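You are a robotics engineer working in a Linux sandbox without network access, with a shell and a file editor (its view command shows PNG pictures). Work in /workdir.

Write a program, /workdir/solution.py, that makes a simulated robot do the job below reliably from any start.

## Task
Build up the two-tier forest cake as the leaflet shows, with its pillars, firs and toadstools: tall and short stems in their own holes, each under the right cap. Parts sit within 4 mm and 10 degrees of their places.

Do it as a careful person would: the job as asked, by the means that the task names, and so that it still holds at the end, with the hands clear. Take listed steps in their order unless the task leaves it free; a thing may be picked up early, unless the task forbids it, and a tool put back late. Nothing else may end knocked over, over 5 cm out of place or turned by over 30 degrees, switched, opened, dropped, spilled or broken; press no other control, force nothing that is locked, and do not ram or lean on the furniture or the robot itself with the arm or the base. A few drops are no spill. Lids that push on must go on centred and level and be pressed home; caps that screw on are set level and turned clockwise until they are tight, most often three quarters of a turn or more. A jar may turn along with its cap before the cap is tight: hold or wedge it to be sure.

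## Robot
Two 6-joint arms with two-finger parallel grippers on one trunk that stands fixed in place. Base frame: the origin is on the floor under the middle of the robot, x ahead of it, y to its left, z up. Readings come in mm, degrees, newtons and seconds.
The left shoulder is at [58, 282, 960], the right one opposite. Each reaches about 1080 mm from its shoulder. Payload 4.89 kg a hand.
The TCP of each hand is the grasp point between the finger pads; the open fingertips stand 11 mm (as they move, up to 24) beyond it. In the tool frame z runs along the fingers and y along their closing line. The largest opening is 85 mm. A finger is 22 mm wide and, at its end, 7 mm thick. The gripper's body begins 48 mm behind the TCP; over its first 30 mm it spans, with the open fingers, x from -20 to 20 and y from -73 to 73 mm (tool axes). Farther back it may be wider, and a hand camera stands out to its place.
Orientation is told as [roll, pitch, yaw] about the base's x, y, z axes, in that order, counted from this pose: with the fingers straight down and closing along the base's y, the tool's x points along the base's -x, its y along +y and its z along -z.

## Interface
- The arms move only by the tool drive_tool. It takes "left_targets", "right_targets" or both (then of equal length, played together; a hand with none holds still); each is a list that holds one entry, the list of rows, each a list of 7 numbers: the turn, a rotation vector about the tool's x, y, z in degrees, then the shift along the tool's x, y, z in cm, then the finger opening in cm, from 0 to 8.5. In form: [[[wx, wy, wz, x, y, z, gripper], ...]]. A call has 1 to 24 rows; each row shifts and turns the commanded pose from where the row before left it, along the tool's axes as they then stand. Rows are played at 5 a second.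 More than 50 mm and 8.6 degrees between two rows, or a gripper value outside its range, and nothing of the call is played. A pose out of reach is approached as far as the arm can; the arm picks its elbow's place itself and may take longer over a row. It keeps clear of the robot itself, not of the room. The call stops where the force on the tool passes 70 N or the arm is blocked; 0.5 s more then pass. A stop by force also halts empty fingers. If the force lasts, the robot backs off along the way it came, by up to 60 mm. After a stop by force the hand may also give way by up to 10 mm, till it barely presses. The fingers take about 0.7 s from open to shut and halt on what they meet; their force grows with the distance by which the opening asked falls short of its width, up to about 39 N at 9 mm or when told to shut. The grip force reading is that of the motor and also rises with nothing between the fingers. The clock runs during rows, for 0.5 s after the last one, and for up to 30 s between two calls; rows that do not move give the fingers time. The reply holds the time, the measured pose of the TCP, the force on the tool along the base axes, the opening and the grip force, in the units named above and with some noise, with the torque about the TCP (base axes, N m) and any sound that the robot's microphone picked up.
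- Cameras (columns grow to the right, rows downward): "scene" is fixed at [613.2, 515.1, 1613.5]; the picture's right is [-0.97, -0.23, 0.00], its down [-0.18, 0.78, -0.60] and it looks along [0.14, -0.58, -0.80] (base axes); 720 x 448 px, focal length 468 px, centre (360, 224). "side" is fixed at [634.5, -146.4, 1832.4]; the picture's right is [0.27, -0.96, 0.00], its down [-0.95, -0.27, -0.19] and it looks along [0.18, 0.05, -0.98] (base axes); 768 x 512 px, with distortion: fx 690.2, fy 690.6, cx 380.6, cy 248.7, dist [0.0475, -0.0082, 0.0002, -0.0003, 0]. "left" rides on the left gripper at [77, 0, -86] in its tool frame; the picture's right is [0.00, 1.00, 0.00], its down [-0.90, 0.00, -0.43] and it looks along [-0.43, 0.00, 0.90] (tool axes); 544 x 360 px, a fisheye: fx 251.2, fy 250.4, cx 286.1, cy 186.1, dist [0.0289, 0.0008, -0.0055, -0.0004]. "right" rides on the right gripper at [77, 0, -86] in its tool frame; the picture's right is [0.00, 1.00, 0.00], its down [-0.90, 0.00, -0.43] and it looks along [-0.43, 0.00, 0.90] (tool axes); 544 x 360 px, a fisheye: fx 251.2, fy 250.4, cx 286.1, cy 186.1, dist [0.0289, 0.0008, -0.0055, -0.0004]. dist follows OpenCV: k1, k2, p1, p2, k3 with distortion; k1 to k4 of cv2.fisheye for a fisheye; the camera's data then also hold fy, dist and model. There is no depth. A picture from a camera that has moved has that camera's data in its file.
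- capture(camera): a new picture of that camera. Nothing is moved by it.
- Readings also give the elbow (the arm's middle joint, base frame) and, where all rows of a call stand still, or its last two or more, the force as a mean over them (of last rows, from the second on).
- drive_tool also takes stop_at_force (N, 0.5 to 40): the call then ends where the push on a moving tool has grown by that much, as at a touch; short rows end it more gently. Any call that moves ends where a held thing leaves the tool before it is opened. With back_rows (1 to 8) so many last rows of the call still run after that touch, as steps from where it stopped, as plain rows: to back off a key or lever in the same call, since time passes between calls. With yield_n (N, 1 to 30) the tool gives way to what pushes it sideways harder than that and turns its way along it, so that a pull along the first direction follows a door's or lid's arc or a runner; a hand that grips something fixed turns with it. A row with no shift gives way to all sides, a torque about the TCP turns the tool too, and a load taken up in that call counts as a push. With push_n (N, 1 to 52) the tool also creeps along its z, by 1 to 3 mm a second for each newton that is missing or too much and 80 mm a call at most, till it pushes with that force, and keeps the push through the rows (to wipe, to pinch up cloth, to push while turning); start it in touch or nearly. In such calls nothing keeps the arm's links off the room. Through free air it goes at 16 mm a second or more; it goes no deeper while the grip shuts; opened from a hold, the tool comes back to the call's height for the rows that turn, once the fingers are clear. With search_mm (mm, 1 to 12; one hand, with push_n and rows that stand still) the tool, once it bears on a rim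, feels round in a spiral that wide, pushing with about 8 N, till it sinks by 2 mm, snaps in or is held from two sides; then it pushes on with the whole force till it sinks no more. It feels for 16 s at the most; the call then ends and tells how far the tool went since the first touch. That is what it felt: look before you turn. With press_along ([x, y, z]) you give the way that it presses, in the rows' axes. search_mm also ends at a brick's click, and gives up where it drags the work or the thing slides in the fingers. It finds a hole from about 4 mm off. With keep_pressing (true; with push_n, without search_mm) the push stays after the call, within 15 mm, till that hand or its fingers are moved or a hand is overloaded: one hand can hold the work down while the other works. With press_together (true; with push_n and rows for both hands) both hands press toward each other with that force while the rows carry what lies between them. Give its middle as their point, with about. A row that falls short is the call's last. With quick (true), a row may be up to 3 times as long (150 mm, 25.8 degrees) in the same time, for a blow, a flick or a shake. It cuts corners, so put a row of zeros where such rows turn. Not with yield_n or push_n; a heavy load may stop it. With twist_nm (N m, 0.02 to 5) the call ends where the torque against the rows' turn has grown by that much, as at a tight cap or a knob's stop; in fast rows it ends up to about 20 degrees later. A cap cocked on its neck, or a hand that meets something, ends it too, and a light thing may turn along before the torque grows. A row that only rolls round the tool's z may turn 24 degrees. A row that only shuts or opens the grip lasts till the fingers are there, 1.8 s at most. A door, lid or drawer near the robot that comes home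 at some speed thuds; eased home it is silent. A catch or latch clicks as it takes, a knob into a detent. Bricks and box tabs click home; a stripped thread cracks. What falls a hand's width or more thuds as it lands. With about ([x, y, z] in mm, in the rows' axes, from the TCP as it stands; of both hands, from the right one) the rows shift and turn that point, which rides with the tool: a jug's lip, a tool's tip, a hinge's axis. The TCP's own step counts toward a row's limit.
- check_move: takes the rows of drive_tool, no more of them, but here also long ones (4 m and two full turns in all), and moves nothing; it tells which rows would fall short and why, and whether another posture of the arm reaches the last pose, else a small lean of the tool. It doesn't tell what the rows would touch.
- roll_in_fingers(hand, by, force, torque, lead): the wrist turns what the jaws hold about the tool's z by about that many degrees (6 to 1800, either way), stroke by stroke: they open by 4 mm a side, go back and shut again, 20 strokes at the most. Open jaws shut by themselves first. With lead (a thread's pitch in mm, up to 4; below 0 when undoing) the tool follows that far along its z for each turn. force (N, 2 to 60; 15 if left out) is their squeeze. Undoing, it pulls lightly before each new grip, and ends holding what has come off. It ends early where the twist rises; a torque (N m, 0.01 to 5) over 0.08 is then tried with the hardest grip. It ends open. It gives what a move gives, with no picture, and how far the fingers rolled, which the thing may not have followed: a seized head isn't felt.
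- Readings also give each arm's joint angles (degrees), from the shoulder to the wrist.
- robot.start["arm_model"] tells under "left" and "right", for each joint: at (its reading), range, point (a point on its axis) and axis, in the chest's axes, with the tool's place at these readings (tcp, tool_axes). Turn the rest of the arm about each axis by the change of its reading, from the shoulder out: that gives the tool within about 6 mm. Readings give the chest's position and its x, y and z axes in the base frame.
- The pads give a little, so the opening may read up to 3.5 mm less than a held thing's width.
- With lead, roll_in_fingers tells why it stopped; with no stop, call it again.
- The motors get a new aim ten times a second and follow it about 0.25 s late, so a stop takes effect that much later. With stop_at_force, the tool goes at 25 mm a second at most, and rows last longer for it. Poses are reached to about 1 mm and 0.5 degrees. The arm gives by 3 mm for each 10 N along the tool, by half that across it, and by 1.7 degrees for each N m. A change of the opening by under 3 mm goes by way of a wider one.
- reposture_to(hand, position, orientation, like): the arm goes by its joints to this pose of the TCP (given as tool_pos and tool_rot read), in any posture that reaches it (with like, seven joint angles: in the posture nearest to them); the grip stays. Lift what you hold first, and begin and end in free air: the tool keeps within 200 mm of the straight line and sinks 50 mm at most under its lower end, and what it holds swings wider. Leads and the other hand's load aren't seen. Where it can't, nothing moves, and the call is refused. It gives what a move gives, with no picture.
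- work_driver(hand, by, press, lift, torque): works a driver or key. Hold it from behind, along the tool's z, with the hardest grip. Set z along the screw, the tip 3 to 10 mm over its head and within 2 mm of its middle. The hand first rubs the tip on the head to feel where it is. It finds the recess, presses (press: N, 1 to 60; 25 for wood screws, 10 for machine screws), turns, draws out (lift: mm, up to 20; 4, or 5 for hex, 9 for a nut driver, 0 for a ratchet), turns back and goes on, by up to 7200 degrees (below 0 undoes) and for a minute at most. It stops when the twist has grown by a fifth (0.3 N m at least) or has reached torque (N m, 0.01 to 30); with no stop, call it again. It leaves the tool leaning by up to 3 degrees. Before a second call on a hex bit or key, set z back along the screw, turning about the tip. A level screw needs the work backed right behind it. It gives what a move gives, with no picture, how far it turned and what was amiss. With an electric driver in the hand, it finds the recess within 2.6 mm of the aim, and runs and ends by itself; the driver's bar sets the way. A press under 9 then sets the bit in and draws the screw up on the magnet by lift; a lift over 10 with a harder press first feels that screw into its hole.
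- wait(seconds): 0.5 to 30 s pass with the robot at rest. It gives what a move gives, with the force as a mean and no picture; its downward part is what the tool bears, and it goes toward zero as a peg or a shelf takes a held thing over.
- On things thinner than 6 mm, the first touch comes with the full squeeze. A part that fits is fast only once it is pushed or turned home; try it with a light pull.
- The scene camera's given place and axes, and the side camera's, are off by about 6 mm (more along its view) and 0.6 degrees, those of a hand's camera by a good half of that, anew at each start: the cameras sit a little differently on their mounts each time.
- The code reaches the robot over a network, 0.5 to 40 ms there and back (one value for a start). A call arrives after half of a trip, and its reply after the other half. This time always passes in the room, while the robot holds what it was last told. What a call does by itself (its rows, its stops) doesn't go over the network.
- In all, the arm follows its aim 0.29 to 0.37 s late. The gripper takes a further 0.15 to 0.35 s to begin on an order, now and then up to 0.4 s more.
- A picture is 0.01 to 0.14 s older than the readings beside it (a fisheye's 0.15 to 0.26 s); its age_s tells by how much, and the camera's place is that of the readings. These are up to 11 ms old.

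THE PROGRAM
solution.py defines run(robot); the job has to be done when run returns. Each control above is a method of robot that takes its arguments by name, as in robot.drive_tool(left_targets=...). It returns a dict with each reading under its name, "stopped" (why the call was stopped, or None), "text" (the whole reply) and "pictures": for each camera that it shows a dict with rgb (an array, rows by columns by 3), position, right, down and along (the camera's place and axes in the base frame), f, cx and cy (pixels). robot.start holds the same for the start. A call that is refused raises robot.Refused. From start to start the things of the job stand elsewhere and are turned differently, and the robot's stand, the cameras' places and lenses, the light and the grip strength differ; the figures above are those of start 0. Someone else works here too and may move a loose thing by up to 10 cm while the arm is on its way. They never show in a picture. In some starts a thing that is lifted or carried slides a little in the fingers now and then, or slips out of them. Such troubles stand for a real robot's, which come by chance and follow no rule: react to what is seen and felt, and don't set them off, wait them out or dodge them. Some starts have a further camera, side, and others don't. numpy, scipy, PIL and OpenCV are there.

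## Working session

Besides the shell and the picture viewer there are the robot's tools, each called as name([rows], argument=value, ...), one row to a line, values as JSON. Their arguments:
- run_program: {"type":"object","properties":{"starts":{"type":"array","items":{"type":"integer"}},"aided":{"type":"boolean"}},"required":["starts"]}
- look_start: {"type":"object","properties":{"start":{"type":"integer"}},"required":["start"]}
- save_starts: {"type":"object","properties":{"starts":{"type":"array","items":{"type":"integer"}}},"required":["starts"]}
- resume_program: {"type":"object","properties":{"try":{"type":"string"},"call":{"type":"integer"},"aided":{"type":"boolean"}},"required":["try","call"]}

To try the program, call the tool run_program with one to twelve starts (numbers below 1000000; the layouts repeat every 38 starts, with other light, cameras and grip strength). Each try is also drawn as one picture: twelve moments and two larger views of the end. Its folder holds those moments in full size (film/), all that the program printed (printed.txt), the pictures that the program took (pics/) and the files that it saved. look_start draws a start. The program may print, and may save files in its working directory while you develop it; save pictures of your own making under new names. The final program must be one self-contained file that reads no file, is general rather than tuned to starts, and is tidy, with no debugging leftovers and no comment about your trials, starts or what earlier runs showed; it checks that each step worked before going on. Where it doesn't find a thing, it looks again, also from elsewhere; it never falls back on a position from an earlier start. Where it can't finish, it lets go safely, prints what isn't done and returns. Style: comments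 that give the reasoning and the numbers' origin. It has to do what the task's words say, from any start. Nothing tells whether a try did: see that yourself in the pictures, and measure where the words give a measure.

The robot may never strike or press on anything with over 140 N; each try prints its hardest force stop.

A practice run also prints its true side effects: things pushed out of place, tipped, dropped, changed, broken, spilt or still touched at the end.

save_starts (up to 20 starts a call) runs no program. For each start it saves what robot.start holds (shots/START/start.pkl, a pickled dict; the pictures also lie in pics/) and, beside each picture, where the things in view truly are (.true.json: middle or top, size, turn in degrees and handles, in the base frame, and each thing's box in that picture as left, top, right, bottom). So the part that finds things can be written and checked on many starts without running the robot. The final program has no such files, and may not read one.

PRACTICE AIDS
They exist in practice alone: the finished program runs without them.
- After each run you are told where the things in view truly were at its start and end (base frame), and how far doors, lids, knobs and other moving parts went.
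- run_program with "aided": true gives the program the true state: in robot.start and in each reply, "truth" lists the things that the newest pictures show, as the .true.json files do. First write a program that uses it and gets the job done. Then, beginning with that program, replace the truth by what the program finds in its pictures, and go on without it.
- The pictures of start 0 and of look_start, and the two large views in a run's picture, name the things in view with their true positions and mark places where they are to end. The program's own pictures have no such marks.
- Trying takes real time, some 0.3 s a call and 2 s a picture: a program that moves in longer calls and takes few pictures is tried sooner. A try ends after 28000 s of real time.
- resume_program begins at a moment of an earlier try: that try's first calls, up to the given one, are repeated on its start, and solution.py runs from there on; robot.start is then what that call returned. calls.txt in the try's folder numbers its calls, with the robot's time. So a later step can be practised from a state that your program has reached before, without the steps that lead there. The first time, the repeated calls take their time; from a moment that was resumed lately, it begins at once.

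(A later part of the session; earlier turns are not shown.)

View /workdir/v/a.png

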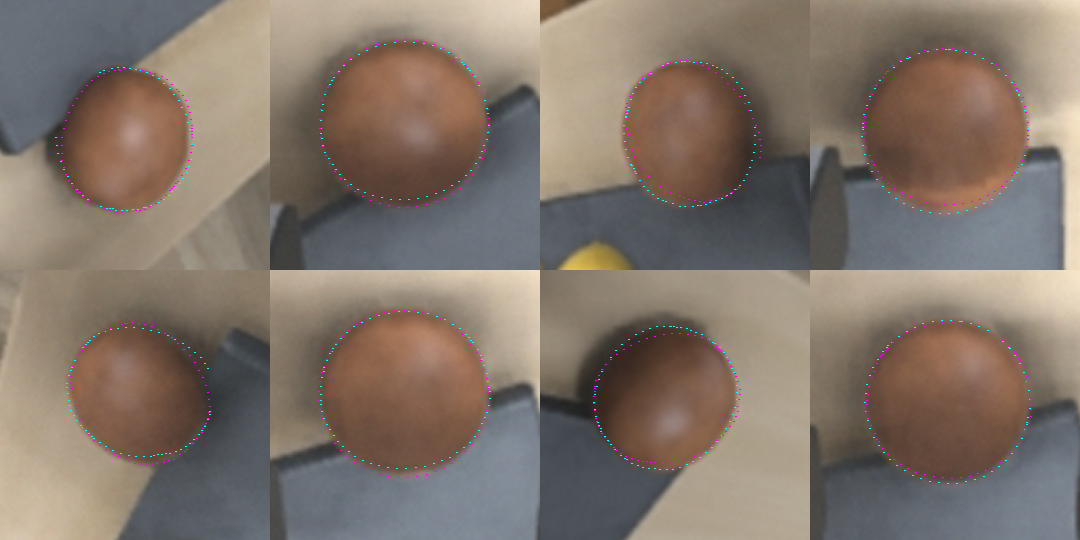

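```bash
cd /workdir; wc -l src/*.py; cat src/p1_base.py src/p2_arm.py
```

```text
   313 src/p1_base.py
   184 src/p2_arm.py
   217 src/p3_view.py
   287 src/p4_bench.py
   330 src/p5_find.py
   100 src/p6_plan.py
   593 src/p7_job.py
  2024 total
"""Builds the two-tier forest cake of the leaflet.

Both hand cameras are first calibrated on the holes of the cake.  Then every part goes the same way:
it is found, a grip is planned that has room at both ends of the trip, it is picked up, its seat in
the fingers is measured with both hand cameras, it is lowered into its place by touch, and it is
looked at there.  Lengths are in mm, angles in degrees, places in the robot's base frame.
"""
import collections
import functools
import itertools

import cv2
import numpy as np
from scipy.ndimage import gaussian_filter1d, map_coordinates, maximum_filter1d
from scipy.optimize import least_squares
from scipy.spatial import cKDTree
from scipy.spatial.transform import Rotation, Slerp

# ---------------------------------------------------------------------------------------------
# The kit.  Sizes were measured in rectified close-up pictures and by touch.
# ---------------------------------------------------------------------------------------------
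UP = np.array([0.0, 0.0, 1.0])
TABLE = 740.0
BOARD_TOP, BOARD_RADIUS = TABLE + 15.8, 150.0
CAKE_TOP, CAKE_RADIUS = TABLE + 80.9, 102.0
RACK_TOP = TABLE + 28.0
TRAYS = {"rack": ((100.0, 100.0), RACK_TOP), "slate": ((95.0, 65.0), TABLE + 8.0)}     # half sizes, top
PEG = 12.0                  # length of the peg under a stem, a fir or the tier
PIN = 8.0                   # length of the pin on a stem, which a cap takes in
PILLAR_DEPTH = 63.0         # how far a pillar sinks into the cake
SMALL_HOLE, WIDE_HOLE = 4.6, 8.8    # radii
SQUARE = 28.0 * np.array([[1, 1, 0], [1, -1, 0], [-1, 1, 0], [-1, -1, 0.0]])      # of the pillars, and of the tier's pegs


def dome(radius, height):
    """Outline of a cap; all three kinds are this one shape, scaled."""
    return np.array([(0, 0.935), (0.1, 0.975), (0.3, 1), (0.47, 0.99), (0.67, 0.89), (0.89, 0.58), (0.96, 0.3), (1, 0.02)]) * (height, radius)


# Every part is round: its outline as (height over its foot, radius).
PEG_OUTLINE = [(0, 2.0), (3.5, 3.8), (PEG, 3.9)]
OUTLINE = {kind: np.array(rows, float) for kind, rows in {
    "pillar": [(0, 7.8), (115, 7.8)],
    "short": PEG_OUTLINE + [(12.01, 7.3), (18, 7.7), (34, 6.2), (34.01, 4), (39, 4), (42, 2.2)],
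    "tall": PEG_OUTLINE + [(12.01, 8.2), (17.5, 8.8), (57, 6.3), (57.01, 4), (62, 4), (65, 2.2)],
    "fir": PEG_OUTLINE + [(12.01, 6.5), (24.5, 6), (24.51, 14.4), (31.4, 14.5), (43.4, 10.3), (43.41, 12.4),
                          (58.3, 6.5), (58.31, 8.9), (78.7, 0.5)],
    "red": dome(20.8, 20.7),
    "yellow": dome(15.5, 22.0),
    "brown": dome(17.5, 20.3),
    "cake": [(0, BOARD_RADIUS), (BOARD_TOP - TABLE, BOARD_RADIUS), (BOARD_TOP - TABLE + 0.01, CAKE_RADIUS),
             (CAKE_TOP - TABLE, CAKE_RADIUS)],
    "tier": [(12.5, 62.8), (15.5, 62.8), (15.51, 48.3), (57.8, 47.7), (57.81, 7.8), (94, 7.8), (94.01, 4), (99, 4), (102, 2.2)],
    "peg": PEG_OUTLINE,     # under the tier
}.items()}
CAPS = ("red", "yellow", "brown")


def polar(radius, angle, z):
    return np.array([radius * np.cos(np.radians(angle)), radius * np.sin(np.radians(angle)), z])


class Seat:
    """The place of one part: its foot in the cake's frame, how deep it goes in, and the seats it rests on."""

    def __init__(self, kind, mouth, bases=()):
        self.kind, self.mouth, self.bases = kind, np.array(mouth, float), bases
        self.depth = PILLAR_DEPTH if kind == "pillar" else PIN if kind in CAPS else PEG
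        self.foot = self.mouth - self.depth * UP

    def capped(self, colour):
        return Seat(colour, self.foot + OUTLINE[self.kind][-1, 0] * UP, [self])


# The leaflet's steps 2 to 7, with the places of its view from above (x to the right, y toward the
# pillars).  Within a step, a place that the others would wall in comes first.
PILLARS = [Seat("pillar", corner + [0, 30, CAKE_TOP]) for corner in SQUARE]
STEMS = [Seat("short", polar(128, 230, BOARD_TOP)),
         Seat("short", polar(81, 248, CAKE_TOP)), Seat("short", polar(81, 292, CAKE_TOP)),
         Seat("tall", polar(81, 204, CAKE_TOP)), Seat("tall", polar(81, 336, CAKE_TOP))]
FIRS = [Seat("fir", polar(128, angle, BOARD_TOP)) for angle in (162, 194, 322, 358)]
TIER = Seat("tier", [0, 30, PILLARS[0].foot[2] + OUTLINE["pillar"][-1, 0]], PILLARS)
STEPS = [PILLARS, STEMS, [stem.capped(colour) for stem, colour in zip(STEMS, ("brown", "yellow", "brown", "red", "yellow"))],
         FIRS, [TIER], [TIER.capped("red")]]
SEATS = [seat for step in STEPS for seat in step]
STOCK = collections.Counter(seat.kind for seat in SEATS)
RACK_MOUTHS = np.array([(x, y, RACK_TOP) for x in (-75, -25, 25, 75) for y in (-75, -25, 25, 75)])


def hole_radius(kind):
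    return WIDE_HOLE if kind == "pillar" else SMALL_HOLE


def rack_depth(kind):
    return 24.0 if kind == "pillar" else PEG


CAKE_HOLES = [(seat.mouth, hole_radius(seat.kind)) for seat in PILLARS + STEMS + FIRS]


class Trouble(Exception):
    """A step did not work out; the message says what was seen or felt."""


class Stuck(Exception):
    """The job cannot be finished."""


# ---------------------------------------------------------------------------------------------
# Geometry
# ---------------------------------------------------------------------------------------------
def norm(v):
    return np.linalg.norm(v, axis=-1)


def unit(v):
    return v / (norm(v)[..., None] + 1e-12)


def dot(a, b):
    return np.sum(a * b, axis=-1)


def turn(vector):
    """Matrix of a rotation vector (or of many)."""
    return Rotation.from_rotvec(np.array(vector, float), degrees=True).as_matrix()


def turn_vector(matrix):
    return Rotation.from_matrix(matrix).as_rotvec(degrees=True)


def angle_between(a, b):
    return np.degrees(np.arctan2(norm(np.cross(a, b)), dot(a, b)))


def swing(a, b):
    """The least rotation that takes direction a to direction b."""
    return turn(unit(np.cross(a, b)) * angle_between(a, b))


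def across(axis):
    """Two directions at right angles to an axis and to each other."""
    first = unit(np.cross(axis, UP if abs(axis[2]) < 0.9 else [1.0, 0.0, 0.0]))
    return first, np.cross(axis, first)


def heading(angle):
    angle = np.radians(angle)
    return np.stack([np.cos(angle), np.sin(angle), 0 * angle], -1)


def bearing(v):
    return np.degrees(np.arctan2(v[..., 1], v[..., 0]))


def wrap(angle, period=360.0):
    return (angle + period / 2) % period - period / 2


def tool_axes(roll, pitch, yaw):
    """The tool's axes (columns) for an orientation as the robot tells it."""
    angles = np.stack(np.broadcast_arrays(roll, pitch, yaw), -1).astype(float)
    return Rotation.from_euler("xyz", angles, degrees=True).as_matrix() @ np.diag([-1.0, 1.0, -1.0])


def combinations(*ranges):
    """Every combination of the ranges' values, as one flat array for each range."""
    return [grid.ravel().astype(float) for grid in np.meshgrid(*ranges, indexing="ij")]


def on_table(pose, points):
    """Base-frame places of points of a flat-lying body whose pose is (x, y, yaw)."""
    return np.asarray(points, float) @ turn(UP * pose[2]).T + [pose[0], pose[1], 0.0]


def boxes_block(boxes, origin, axes, eye, points):
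    """Which lines from an eye to points pass through boxes (x0, x1, y0, y1, z0, z1) of some frame."""
    start, way = (eye - origin) @ axes, (points - eye) @ axes + 1e-9
    crossings = (boxes.reshape(-1, 3, 2) - start[:, None]) / way[:, None, :, None]
    first, last = crossings.min(axis=3).max(axis=2), crossings.max(axis=3).min(axis=2)
    return np.any(np.maximum(first, 0.0) < np.minimum(last, 1.0), axis=1)


class Part:
    """A round part: the middle of its foot, and its axis from foot to top."""

    def __init__(self, kind, foot, axis=UP):
        self.kind, self.foot, self.axis = kind, np.array(foot, float), np.array(axis, float)
        self.outline = OUTLINE[kind]
        self.length = self.outline[-1, 0]
        self.score = 0.0    # how well the pictures bore this pose out, 0 to 1

    def at(self, height):
        return self.foot + np.multiply.outer(height, self.axis)

    def radius(self, height):
        return np.interp(height, *self.outline.T, left=-1.0, right=-1.0)

    def moved(self, rotation, shift):
        return Part(self.kind, rotation @ self.foot + shift, rotation @ self.axis)

    def rings(self, spacing=4.0, count=12):
        """Rings of points all over the surface."""
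        heights = np.union1d(self.outline[:, 0], np.arange(self.outline[0, 0], self.length, spacing))
        spokes = heading(np.arange(count) * 360.0 / count)[:, :2] @ np.array(across(self.axis))
        return self.at(heights)[:, None] + self.radius(heights)[:, None, None] * spokes

    def blocks(self, eye, points):
        """Which lines from an eye to points pass through the part.  Each stretch of the outline is a
        cone, inside which a quadratic in the line's parameter is negative."""
        start, way = eye - self.foot, points - eye
        height, rise = start @ self.axis, (way @ self.axis)[:, None] + 1e-9
        start, way = start - height * self.axis, way - rise * self.axis
        heights, radii = self.outline.T
        slope = np.diff(radii) / np.diff(heights)
        crossings = (heights - height) / rise
        first = np.maximum(np.minimum(crossings[:, :-1], crossings[:, 1:]), 0.0)
        last = np.minimum(np.maximum(crossings[:, :-1], crossings[:, 1:]), 1.0)
        radius, growth = radii[:-1] + slope * (height - heights[:-1]), slope * rise
        a, b = dot(way, way)[:, None] - growth ** 2, (way @ start)[:, None] - radius * growth
        t = np.stack([first, last, np.clip(-b / (a + 1e-12), first, last)])
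        return np.any(((a * t + 2 * b) * t + start @ start < radius ** 2) & (first < last), axis=(0, 2))

    def edges(self, eye, spacing=2.0):
        """Points on the edges that an eye sees of the part, and the edges' directions."""
        height = (eye - self.foot) @ self.axis
        toward = eye - self.at(height)
        front = unit(toward + 1e-6 * across(self.axis)[0])
        side = np.cross(self.axis, front)
        closed = np.vstack([[self.outline[0, 0], 0], self.outline, [self.length, 0]])
        runs = np.diff(closed, axis=0)
        lengths, slants = norm(runs), unit(runs)
        facing = slants[:, ::-1] * [-1, 1]      # each stretch's normal, along the axis and outward

        # On the flanks, where the surface runs along the line of sight.
        stretch = np.repeat(np.arange(len(runs)), np.round(lengths / spacing).astype(int))
        share = (np.arange(len(stretch)) - np.searchsorted(stretch, stretch) + 0.5) / np.bincount(stretch)[stretch]
        flank = closed[stretch] + share[:, None] * runs[stretch]
        cosine = dot(flank - [height, 0], facing[stretch]) / (facing[stretch, 1] * norm(toward) + 1e-9)
        keep = np.tile(np.flatnonzero(abs(cosine) < 1), 2)
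        flank_angle = np.arccos(cosine[keep]) * np.repeat([1, -1], len(keep) // 2)

        # On the rims: all round where they are sharp, else where only one of their faces is seen.
        counts = np.ceil(2 * np.pi * self.outline[:, 1] / spacing).astype(int)
        rim = np.repeat(np.arange(len(counts)), counts)
        rim_angle = 2 * np.pi * (np.arange(len(rim)) - np.searchsorted(rim, rim)) / counts[rim]
        sight = np.stack([height + 0 * rim, norm(toward) * np.cos(rim_angle)], -1) - self.outline[rim]
        lower, upper = facing[rim], facing[rim + 1]
        edge = (dot(lower, upper) < 0.7) | (dot(sight, lower) * dot(sight, upper) < 0)

        angle = np.r_[flank_angle, rim_angle[edge]][:, None]
        spokes = np.cos(angle) * front + np.sin(angle) * side
        points, normals = (v[:, :1] * self.axis + v[:, 1:] * spokes for v in (
            np.vstack([flank[keep], self.outline[rim[edge]]]), np.vstack([facing[stretch[keep]], unit(lower + upper)[edge]])))
        directions = np.cross(self.axis, spokes)
        directions[:len(keep)] = np.cross(normals, directions)[:len(keep)]
        seen = ~self.blocks(eye, self.foot + points + 0.3 * normals)
        return self.foot + points[seen], directions[seen]

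    def overlaps(self, other):
        mine, theirs = (np.linspace(part.outline[0, 0], part.length, 12) for part in (self, other))
        return np.any(norm(self.at(mine)[:, None] - other.at(theirs)) < 0.6 * (self.radius(mine)[:, None] + other.radius(theirs)))

    @property
    def middle(self):
        return self.at(self.length / 2)

    @property
    def lean(self):
        return angle_between(self.axis, UP)


class Tier(Part):
    """The small tier once its pegs are known.  A side of their square runs along spoke."""

    def __init__(self, foot, axis, spoke):
        super().__init__("tier", foot, axis)
        self.spoke = unit(spoke - dot(spoke, axis) * axis)

    def moved(self, rotation, shift):
        return Tier(rotation @ self.foot + shift, rotation @ self.axis, rotation @ self.spoke)

    def edges(self, eye, spacing=6.0):
        """The pegs' edges get many more points than their length, since only they show the turn."""
        feet = self.foot + SQUARE[:, :2] @ [self.spoke, np.cross(self.axis, self.spoke)]
        points, directions = map(np.vstack, zip(*[Part("peg", foot, self.axis).edges(eye, 0.8) for foot in feet]))
        seen = ~self.blocks(eye, points - 0.3 * self.axis)
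        return [np.vstack(pair) for pair in zip(super().edges(eye, spacing), (points[seen], directions[seen]))]


class Tray:
    """The rack or the slate: a flat box on the table."""

    def __init__(self, kind, pose):
        self.kind, self.pose = kind, np.array(pose, float)
        self.half, self.top = TRAYS[kind]
        self.middle, self.axis = np.array([*self.pose[:2], self.top]), UP
        self.score = 0.0

    def moved(self, rotation, shift):
        return Tray(self.kind, [*(rotation @ self.middle + shift)[:2], self.pose[2] + bearing(rotation[:, 0])])

    def blocks(self, eye, points):
        box = np.r_[np.outer(self.half, [-1, 1]).ravel(), TABLE - self.top, -0.5]
        return boxes_block(box, self.middle, turn(UP * self.pose[2]), eye, points)

    def edges(self, eye, spacing=6.0):
        """Points on the rim of its top, and the rim's direction."""
        corners = on_table(self.pose, [[x * self.half[0], y * self.half[1], self.top]
                                       for x, y in ((1, 1), (-1, 1), (-1, -1), (1, -1), (1, 1))])
        sides = [np.linspace(a, b, int(norm(b - a) / spacing)) for a, b in zip(corners, corners[1:])]
        return np.vstack([side[1:-1] for side in sides]), unit(np.vstack([side[2:] - side[1:-1] for side in sides]))
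# ---------------------------------------------------------------------------------------------
# The arms
# ---------------------------------------------------------------------------------------------
FULL_OPENING = 85.0
PAD_HALF = 11.0
CAMERA = np.array([77.0, 0.0, -86.0])   # in the tool frame
CAMERA_AXES = turn([0.0, -25.6, 0.0]) @ turn([0.0, 0.0, 90.0])     # its right, down and along
LINK_RADIUS = 50.0


def fingertip(opening):
    """How far the fingertips stand beyond the TCP: they swing on links of 57 mm."""
    return 24.3 - 57.0 + np.sqrt(57.0 ** 2 - (opening / 2 - 5.0) ** 2)


def hand_boxes(opening):
    """The hand as boxes (x0, x1, y0, y1, z0, z1) in the tool frame, from its outline as the other
    hand's camera sees it.  The first four are the fingers."""
    tip, inner = fingertip(opening), opening / 2
    finger = [(11, inner, inner + 7, tip - 9, tip), (11, inner, inner + 14, tip - 42, tip - 9),
              (14, inner, inner + 32, tip - 56, tip - 42), (19, inner - 4, min(inner + 44, 76), tip - 75, tip - 56)]
    boxes = [(-x, x, *sorted((side * y0, side * y1)), z0, z1) for x, y0, y1, z0, z1 in finger for side in (1, -1)]
    return np.array(boxes + [(-20, 20, -74, 74, -100, min(tip - 75, -50)),   # palm and knuckles
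                             (-38, 38, -38, 38, -200, -100),                 # body
                             (38, 101, -17, 17, -125, -84),                  # camera and its bracket
                             (-55, -33, -18, 18, -130, -84)], float)         # box on the body's back


def box_points(box, spacing):
    """Points on a box's faces."""
    ranges = [np.linspace(low, high, int(np.ceil((high - low) / spacing)) + 1) for low, high in box.reshape(3, 2)]
    points = np.stack(combinations(*ranges), -1)
    return points[np.any((points == box[::2]) | (points == box[1::2]), axis=1)]


@functools.lru_cache(maxsize=None)
def hand_points(opening):
    """Points on the fingers (which may come close to a surface below them), and on the rest."""
    boxes = hand_boxes(opening)
    return (np.vstack([box_points(box, 7.5) for box in boxes[:4]]),
            np.vstack([box_points(box, 20.0 if k == 9 else 13.0) for k, box in enumerate(boxes[4:], 4)]))


class Arm:
    """One arm: its kinematics, its newest readings and its plain moves."""

    def __init__(self, robot, side, both):
        self.robot, self.side, self.both = robot, side, both
        self.sign = 1.0 if side == "left" else -1.0
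        model = robot.start["arm_model"][side]
        point, axis = np.array(model["point"]), np.array(model["axis"])
        self.base = point[0] + robot.start["chest position"]
        self.limits = np.delete(np.array(model["range"]), 2, axis=0)    # the third entry is no joint

        def in_plane(a, b):
            return norm(np.cross(a - b, axis[1]))

        self.upper, self.fore = in_plane(point[3], point[1]), in_plane(point[4], point[3])
        self.offset = abs(dot(point[5] - point[0], axis[1]))
        self.wrist = abs(dot(point[6] - point[5], axis[5]))
        self.hand = abs(dot(model["tcp"] - point[5], axis[6]))
        self.mount = np.zeros(6)    # the camera's shift and turn from its given place, in its own axes
        self.tint = None            # the table's colour as the camera shows it
        self.setbacks = collections.Counter()   # how often each style of grip has come to nothing
        self.held = None            # the part in the fingers, in the tool frame
        self.origin = None          # where that was taken from
        self.taken = None           # and in which tool pose
        self.read(robot.start)
        self.grip = min(self.opening, FULL_OPENING)

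    def read(self, reply):
        self.p = np.array(reply[self.side + "_tool_pos"], float)
        self.R = tool_axes(*reply[self.side + "_tool_rot"])
        self.force = np.array(reply[self.side + "_force"], float)
        self.opening = reply[self.side + "_opening"]

    def joints(self, p, R):
        """Joint angles for tool poses (elbow up, as the arm stands), and the degrees that are left
        to the nearest joint's end; these are negative for a pose out of reach."""
        z = R[..., 2]
        wrist = p - self.hand * z - self.base
        swivel = bearing(wrist) + self.sign * np.degrees(np.arcsin(np.minimum(self.offset / norm(wrist[..., :2]), 1)))
        ahead, sideways = heading(swivel), heading(swivel + 90)
        link = unit(np.cross(z, sideways))
        end = wrist - self.wrist * link
        out, height = dot(end, ahead), end[..., 2]
        cosine = (out ** 2 + height ** 2 - self.upper ** 2 - self.fore ** 2) / (2 * self.upper * self.fore)
        bend = np.arccos(np.clip(cosine, -1, 1))
        lift = np.arctan2(out, height) - np.arctan2(self.fore * np.sin(bend), self.upper + self.fore * np.cos(bend))
        pitch = lift + bend + np.pi / 2 - np.arctan2(dot(link, ahead), link[..., 2])
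        lean = np.pi / 2 + self.sign * np.arcsin(np.clip(dot(z, sideways), -1, 1))
        roll = -self.sign * np.arctan2(dot(np.cross(-link, R[..., 0]), z), dot(-link, R[..., 0]))
        q = np.stack([-self.sign * swivel, *np.degrees([lift, bend, pitch, lean, roll])], -1)
        q = self.limits.mean(axis=1) + wrap(q - self.limits.mean(axis=1))
        slack = np.minimum(q - self.limits[:, 0], self.limits[:, 1] - q)
        # A nearly straight elbow gains hardly any reach, so its last degrees count for little.
        slack[..., 2] -= 10.0
        return q, slack.min(axis=-1)

    def chain(self, q):
        """For joint angles: the TCP, the tool's axes, and points along the arm's links."""
        swivel = -self.sign * q[..., 0]
        ahead, sideways = heading(swivel), heading(swivel + 90)

        def direction(angle):
            angle = np.radians(angle)[..., None]
            return np.sin(angle) * ahead + np.cos(angle) * UP

        elbow = self.base + self.upper * direction(q[..., 1])
        end = elbow + self.fore * direction(q[..., 1] + q[..., 2])
        slant = q[..., 1] + q[..., 2] - q[..., 3] + 90
        link = direction(slant)
        inner = end - self.sign * self.offset * sideways
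        wrist = inner + self.wrist * link
        lean, roll = np.radians(q[..., 4:5] - 90), -self.sign * np.radians(q[..., 5:6])
        z = np.cos(lean) * direction(slant + 90) + self.sign * np.sin(lean) * sideways
        x = -np.cos(roll) * link - np.sin(roll) * np.cross(z, link)
        p = wrist + self.hand * z
        corners = [elbow, end, inner, wrist, p - 200 * z]
        links = [a + (b - a) * t for a, b, count in zip(corners, corners[1:], (8, 3, 2, 2))
                 for t in np.arange(1, count + 1) / count]
        return p, np.stack([x, np.cross(z, x), z], -1), np.stack(links, -2)

    def body(self, p, R, opening):
        """For tool poses: points on the fingers, and on the rest of the hand and the arm."""
        fingers, rest = (points @ np.swapaxes(R, -1, -2) + p[..., None, :] for points in hand_points(round(opening)))
        links = self.chain(self.joints(p, R)[0])[2]
        shell = links[..., None, :] + LINK_RADIUS * np.vstack([np.eye(3), -np.eye(3)])
        return fingers, np.concatenate([rest, shell.reshape(*links.shape[:-2], -1, 3)], axis=-2)

    def load(self):
        """The held part, in the base frame."""
        return self.held.moved(self.R, self.p)

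    def hold(self, part):
        self.held = part.moved(self.R.T, -self.R.T @ self.p)

    def follow(self, poses, rest=0, **options):
        """Plays tool poses, one row each, then rows that stand still.  Rows are steps, and they are
        counted from the measured pose, so that no error adds up.  Returns why it stopped, or None."""
        rows, p, R = [], self.p, self.R
        for goal, axes in poses:
            rows.append([*turn_vector(R.T @ axes), *(R.T @ (goal - p) / 10), self.grip / 10])
            p, R = goal, axes
        rows = np.array(rows + [[0, 0, 0, 0, 0, 0, self.grip / 10]] * rest).tolist()
        for first in range(0, len(rows), 24):
            try:
                reply = self.robot.drive_tool(**{self.side + "_targets": [rows[first:first + 24]]}, **options)
            except self.robot.Refused as refusal:
                raise Trouble(f"a move was refused: {refusal}") from refusal
            for arm in self.both:
                arm.read(reply)
            if reply["stopped"]:
                return reply["stopped"]
        return None

    def move(self, p, R=None, step=40.0, rest=0, **options):
        """Moves in a straight line."""
        R = self.R if R is None else R
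        spin = turn_vector(R @ self.R.T)
        count = int(max(norm(p - self.p) / step, norm(spin) / 7.5)) + 1
        return self.follow([(self.p + (p - self.p) * t, turn(spin * t) @ self.R)
                            for t in np.arange(1, count + 1) / count], rest, **options)

    def settle(self, p, R, within=0.45, tries=4):
        """The joints stick by about a millimetre: asks for the rest of the way till the pose is met."""
        for _ in range(tries):
            if norm(p - self.p) < within and norm(turn_vector(R @ self.R.T)) < 0.3:
                break
            self.move(p, R)

        """Opens or shuts; the fingers begin up to 0.75 s late and need up to 0.7 s."""
        self.grip = float(np.clip(opening, 0.0, FULL_OPENING))
        self.follow([], rest=4)

    def look(self):
        """A picture from this hand.  It is up to 0.26 s old, so the arm first stands still."""
        self.follow([], rest=1)
        view = View(self.robot.capture(camera=self.side)["pictures"][self.side], self.mount, self.tint)
        view.hide_hand(self)
        return view
```

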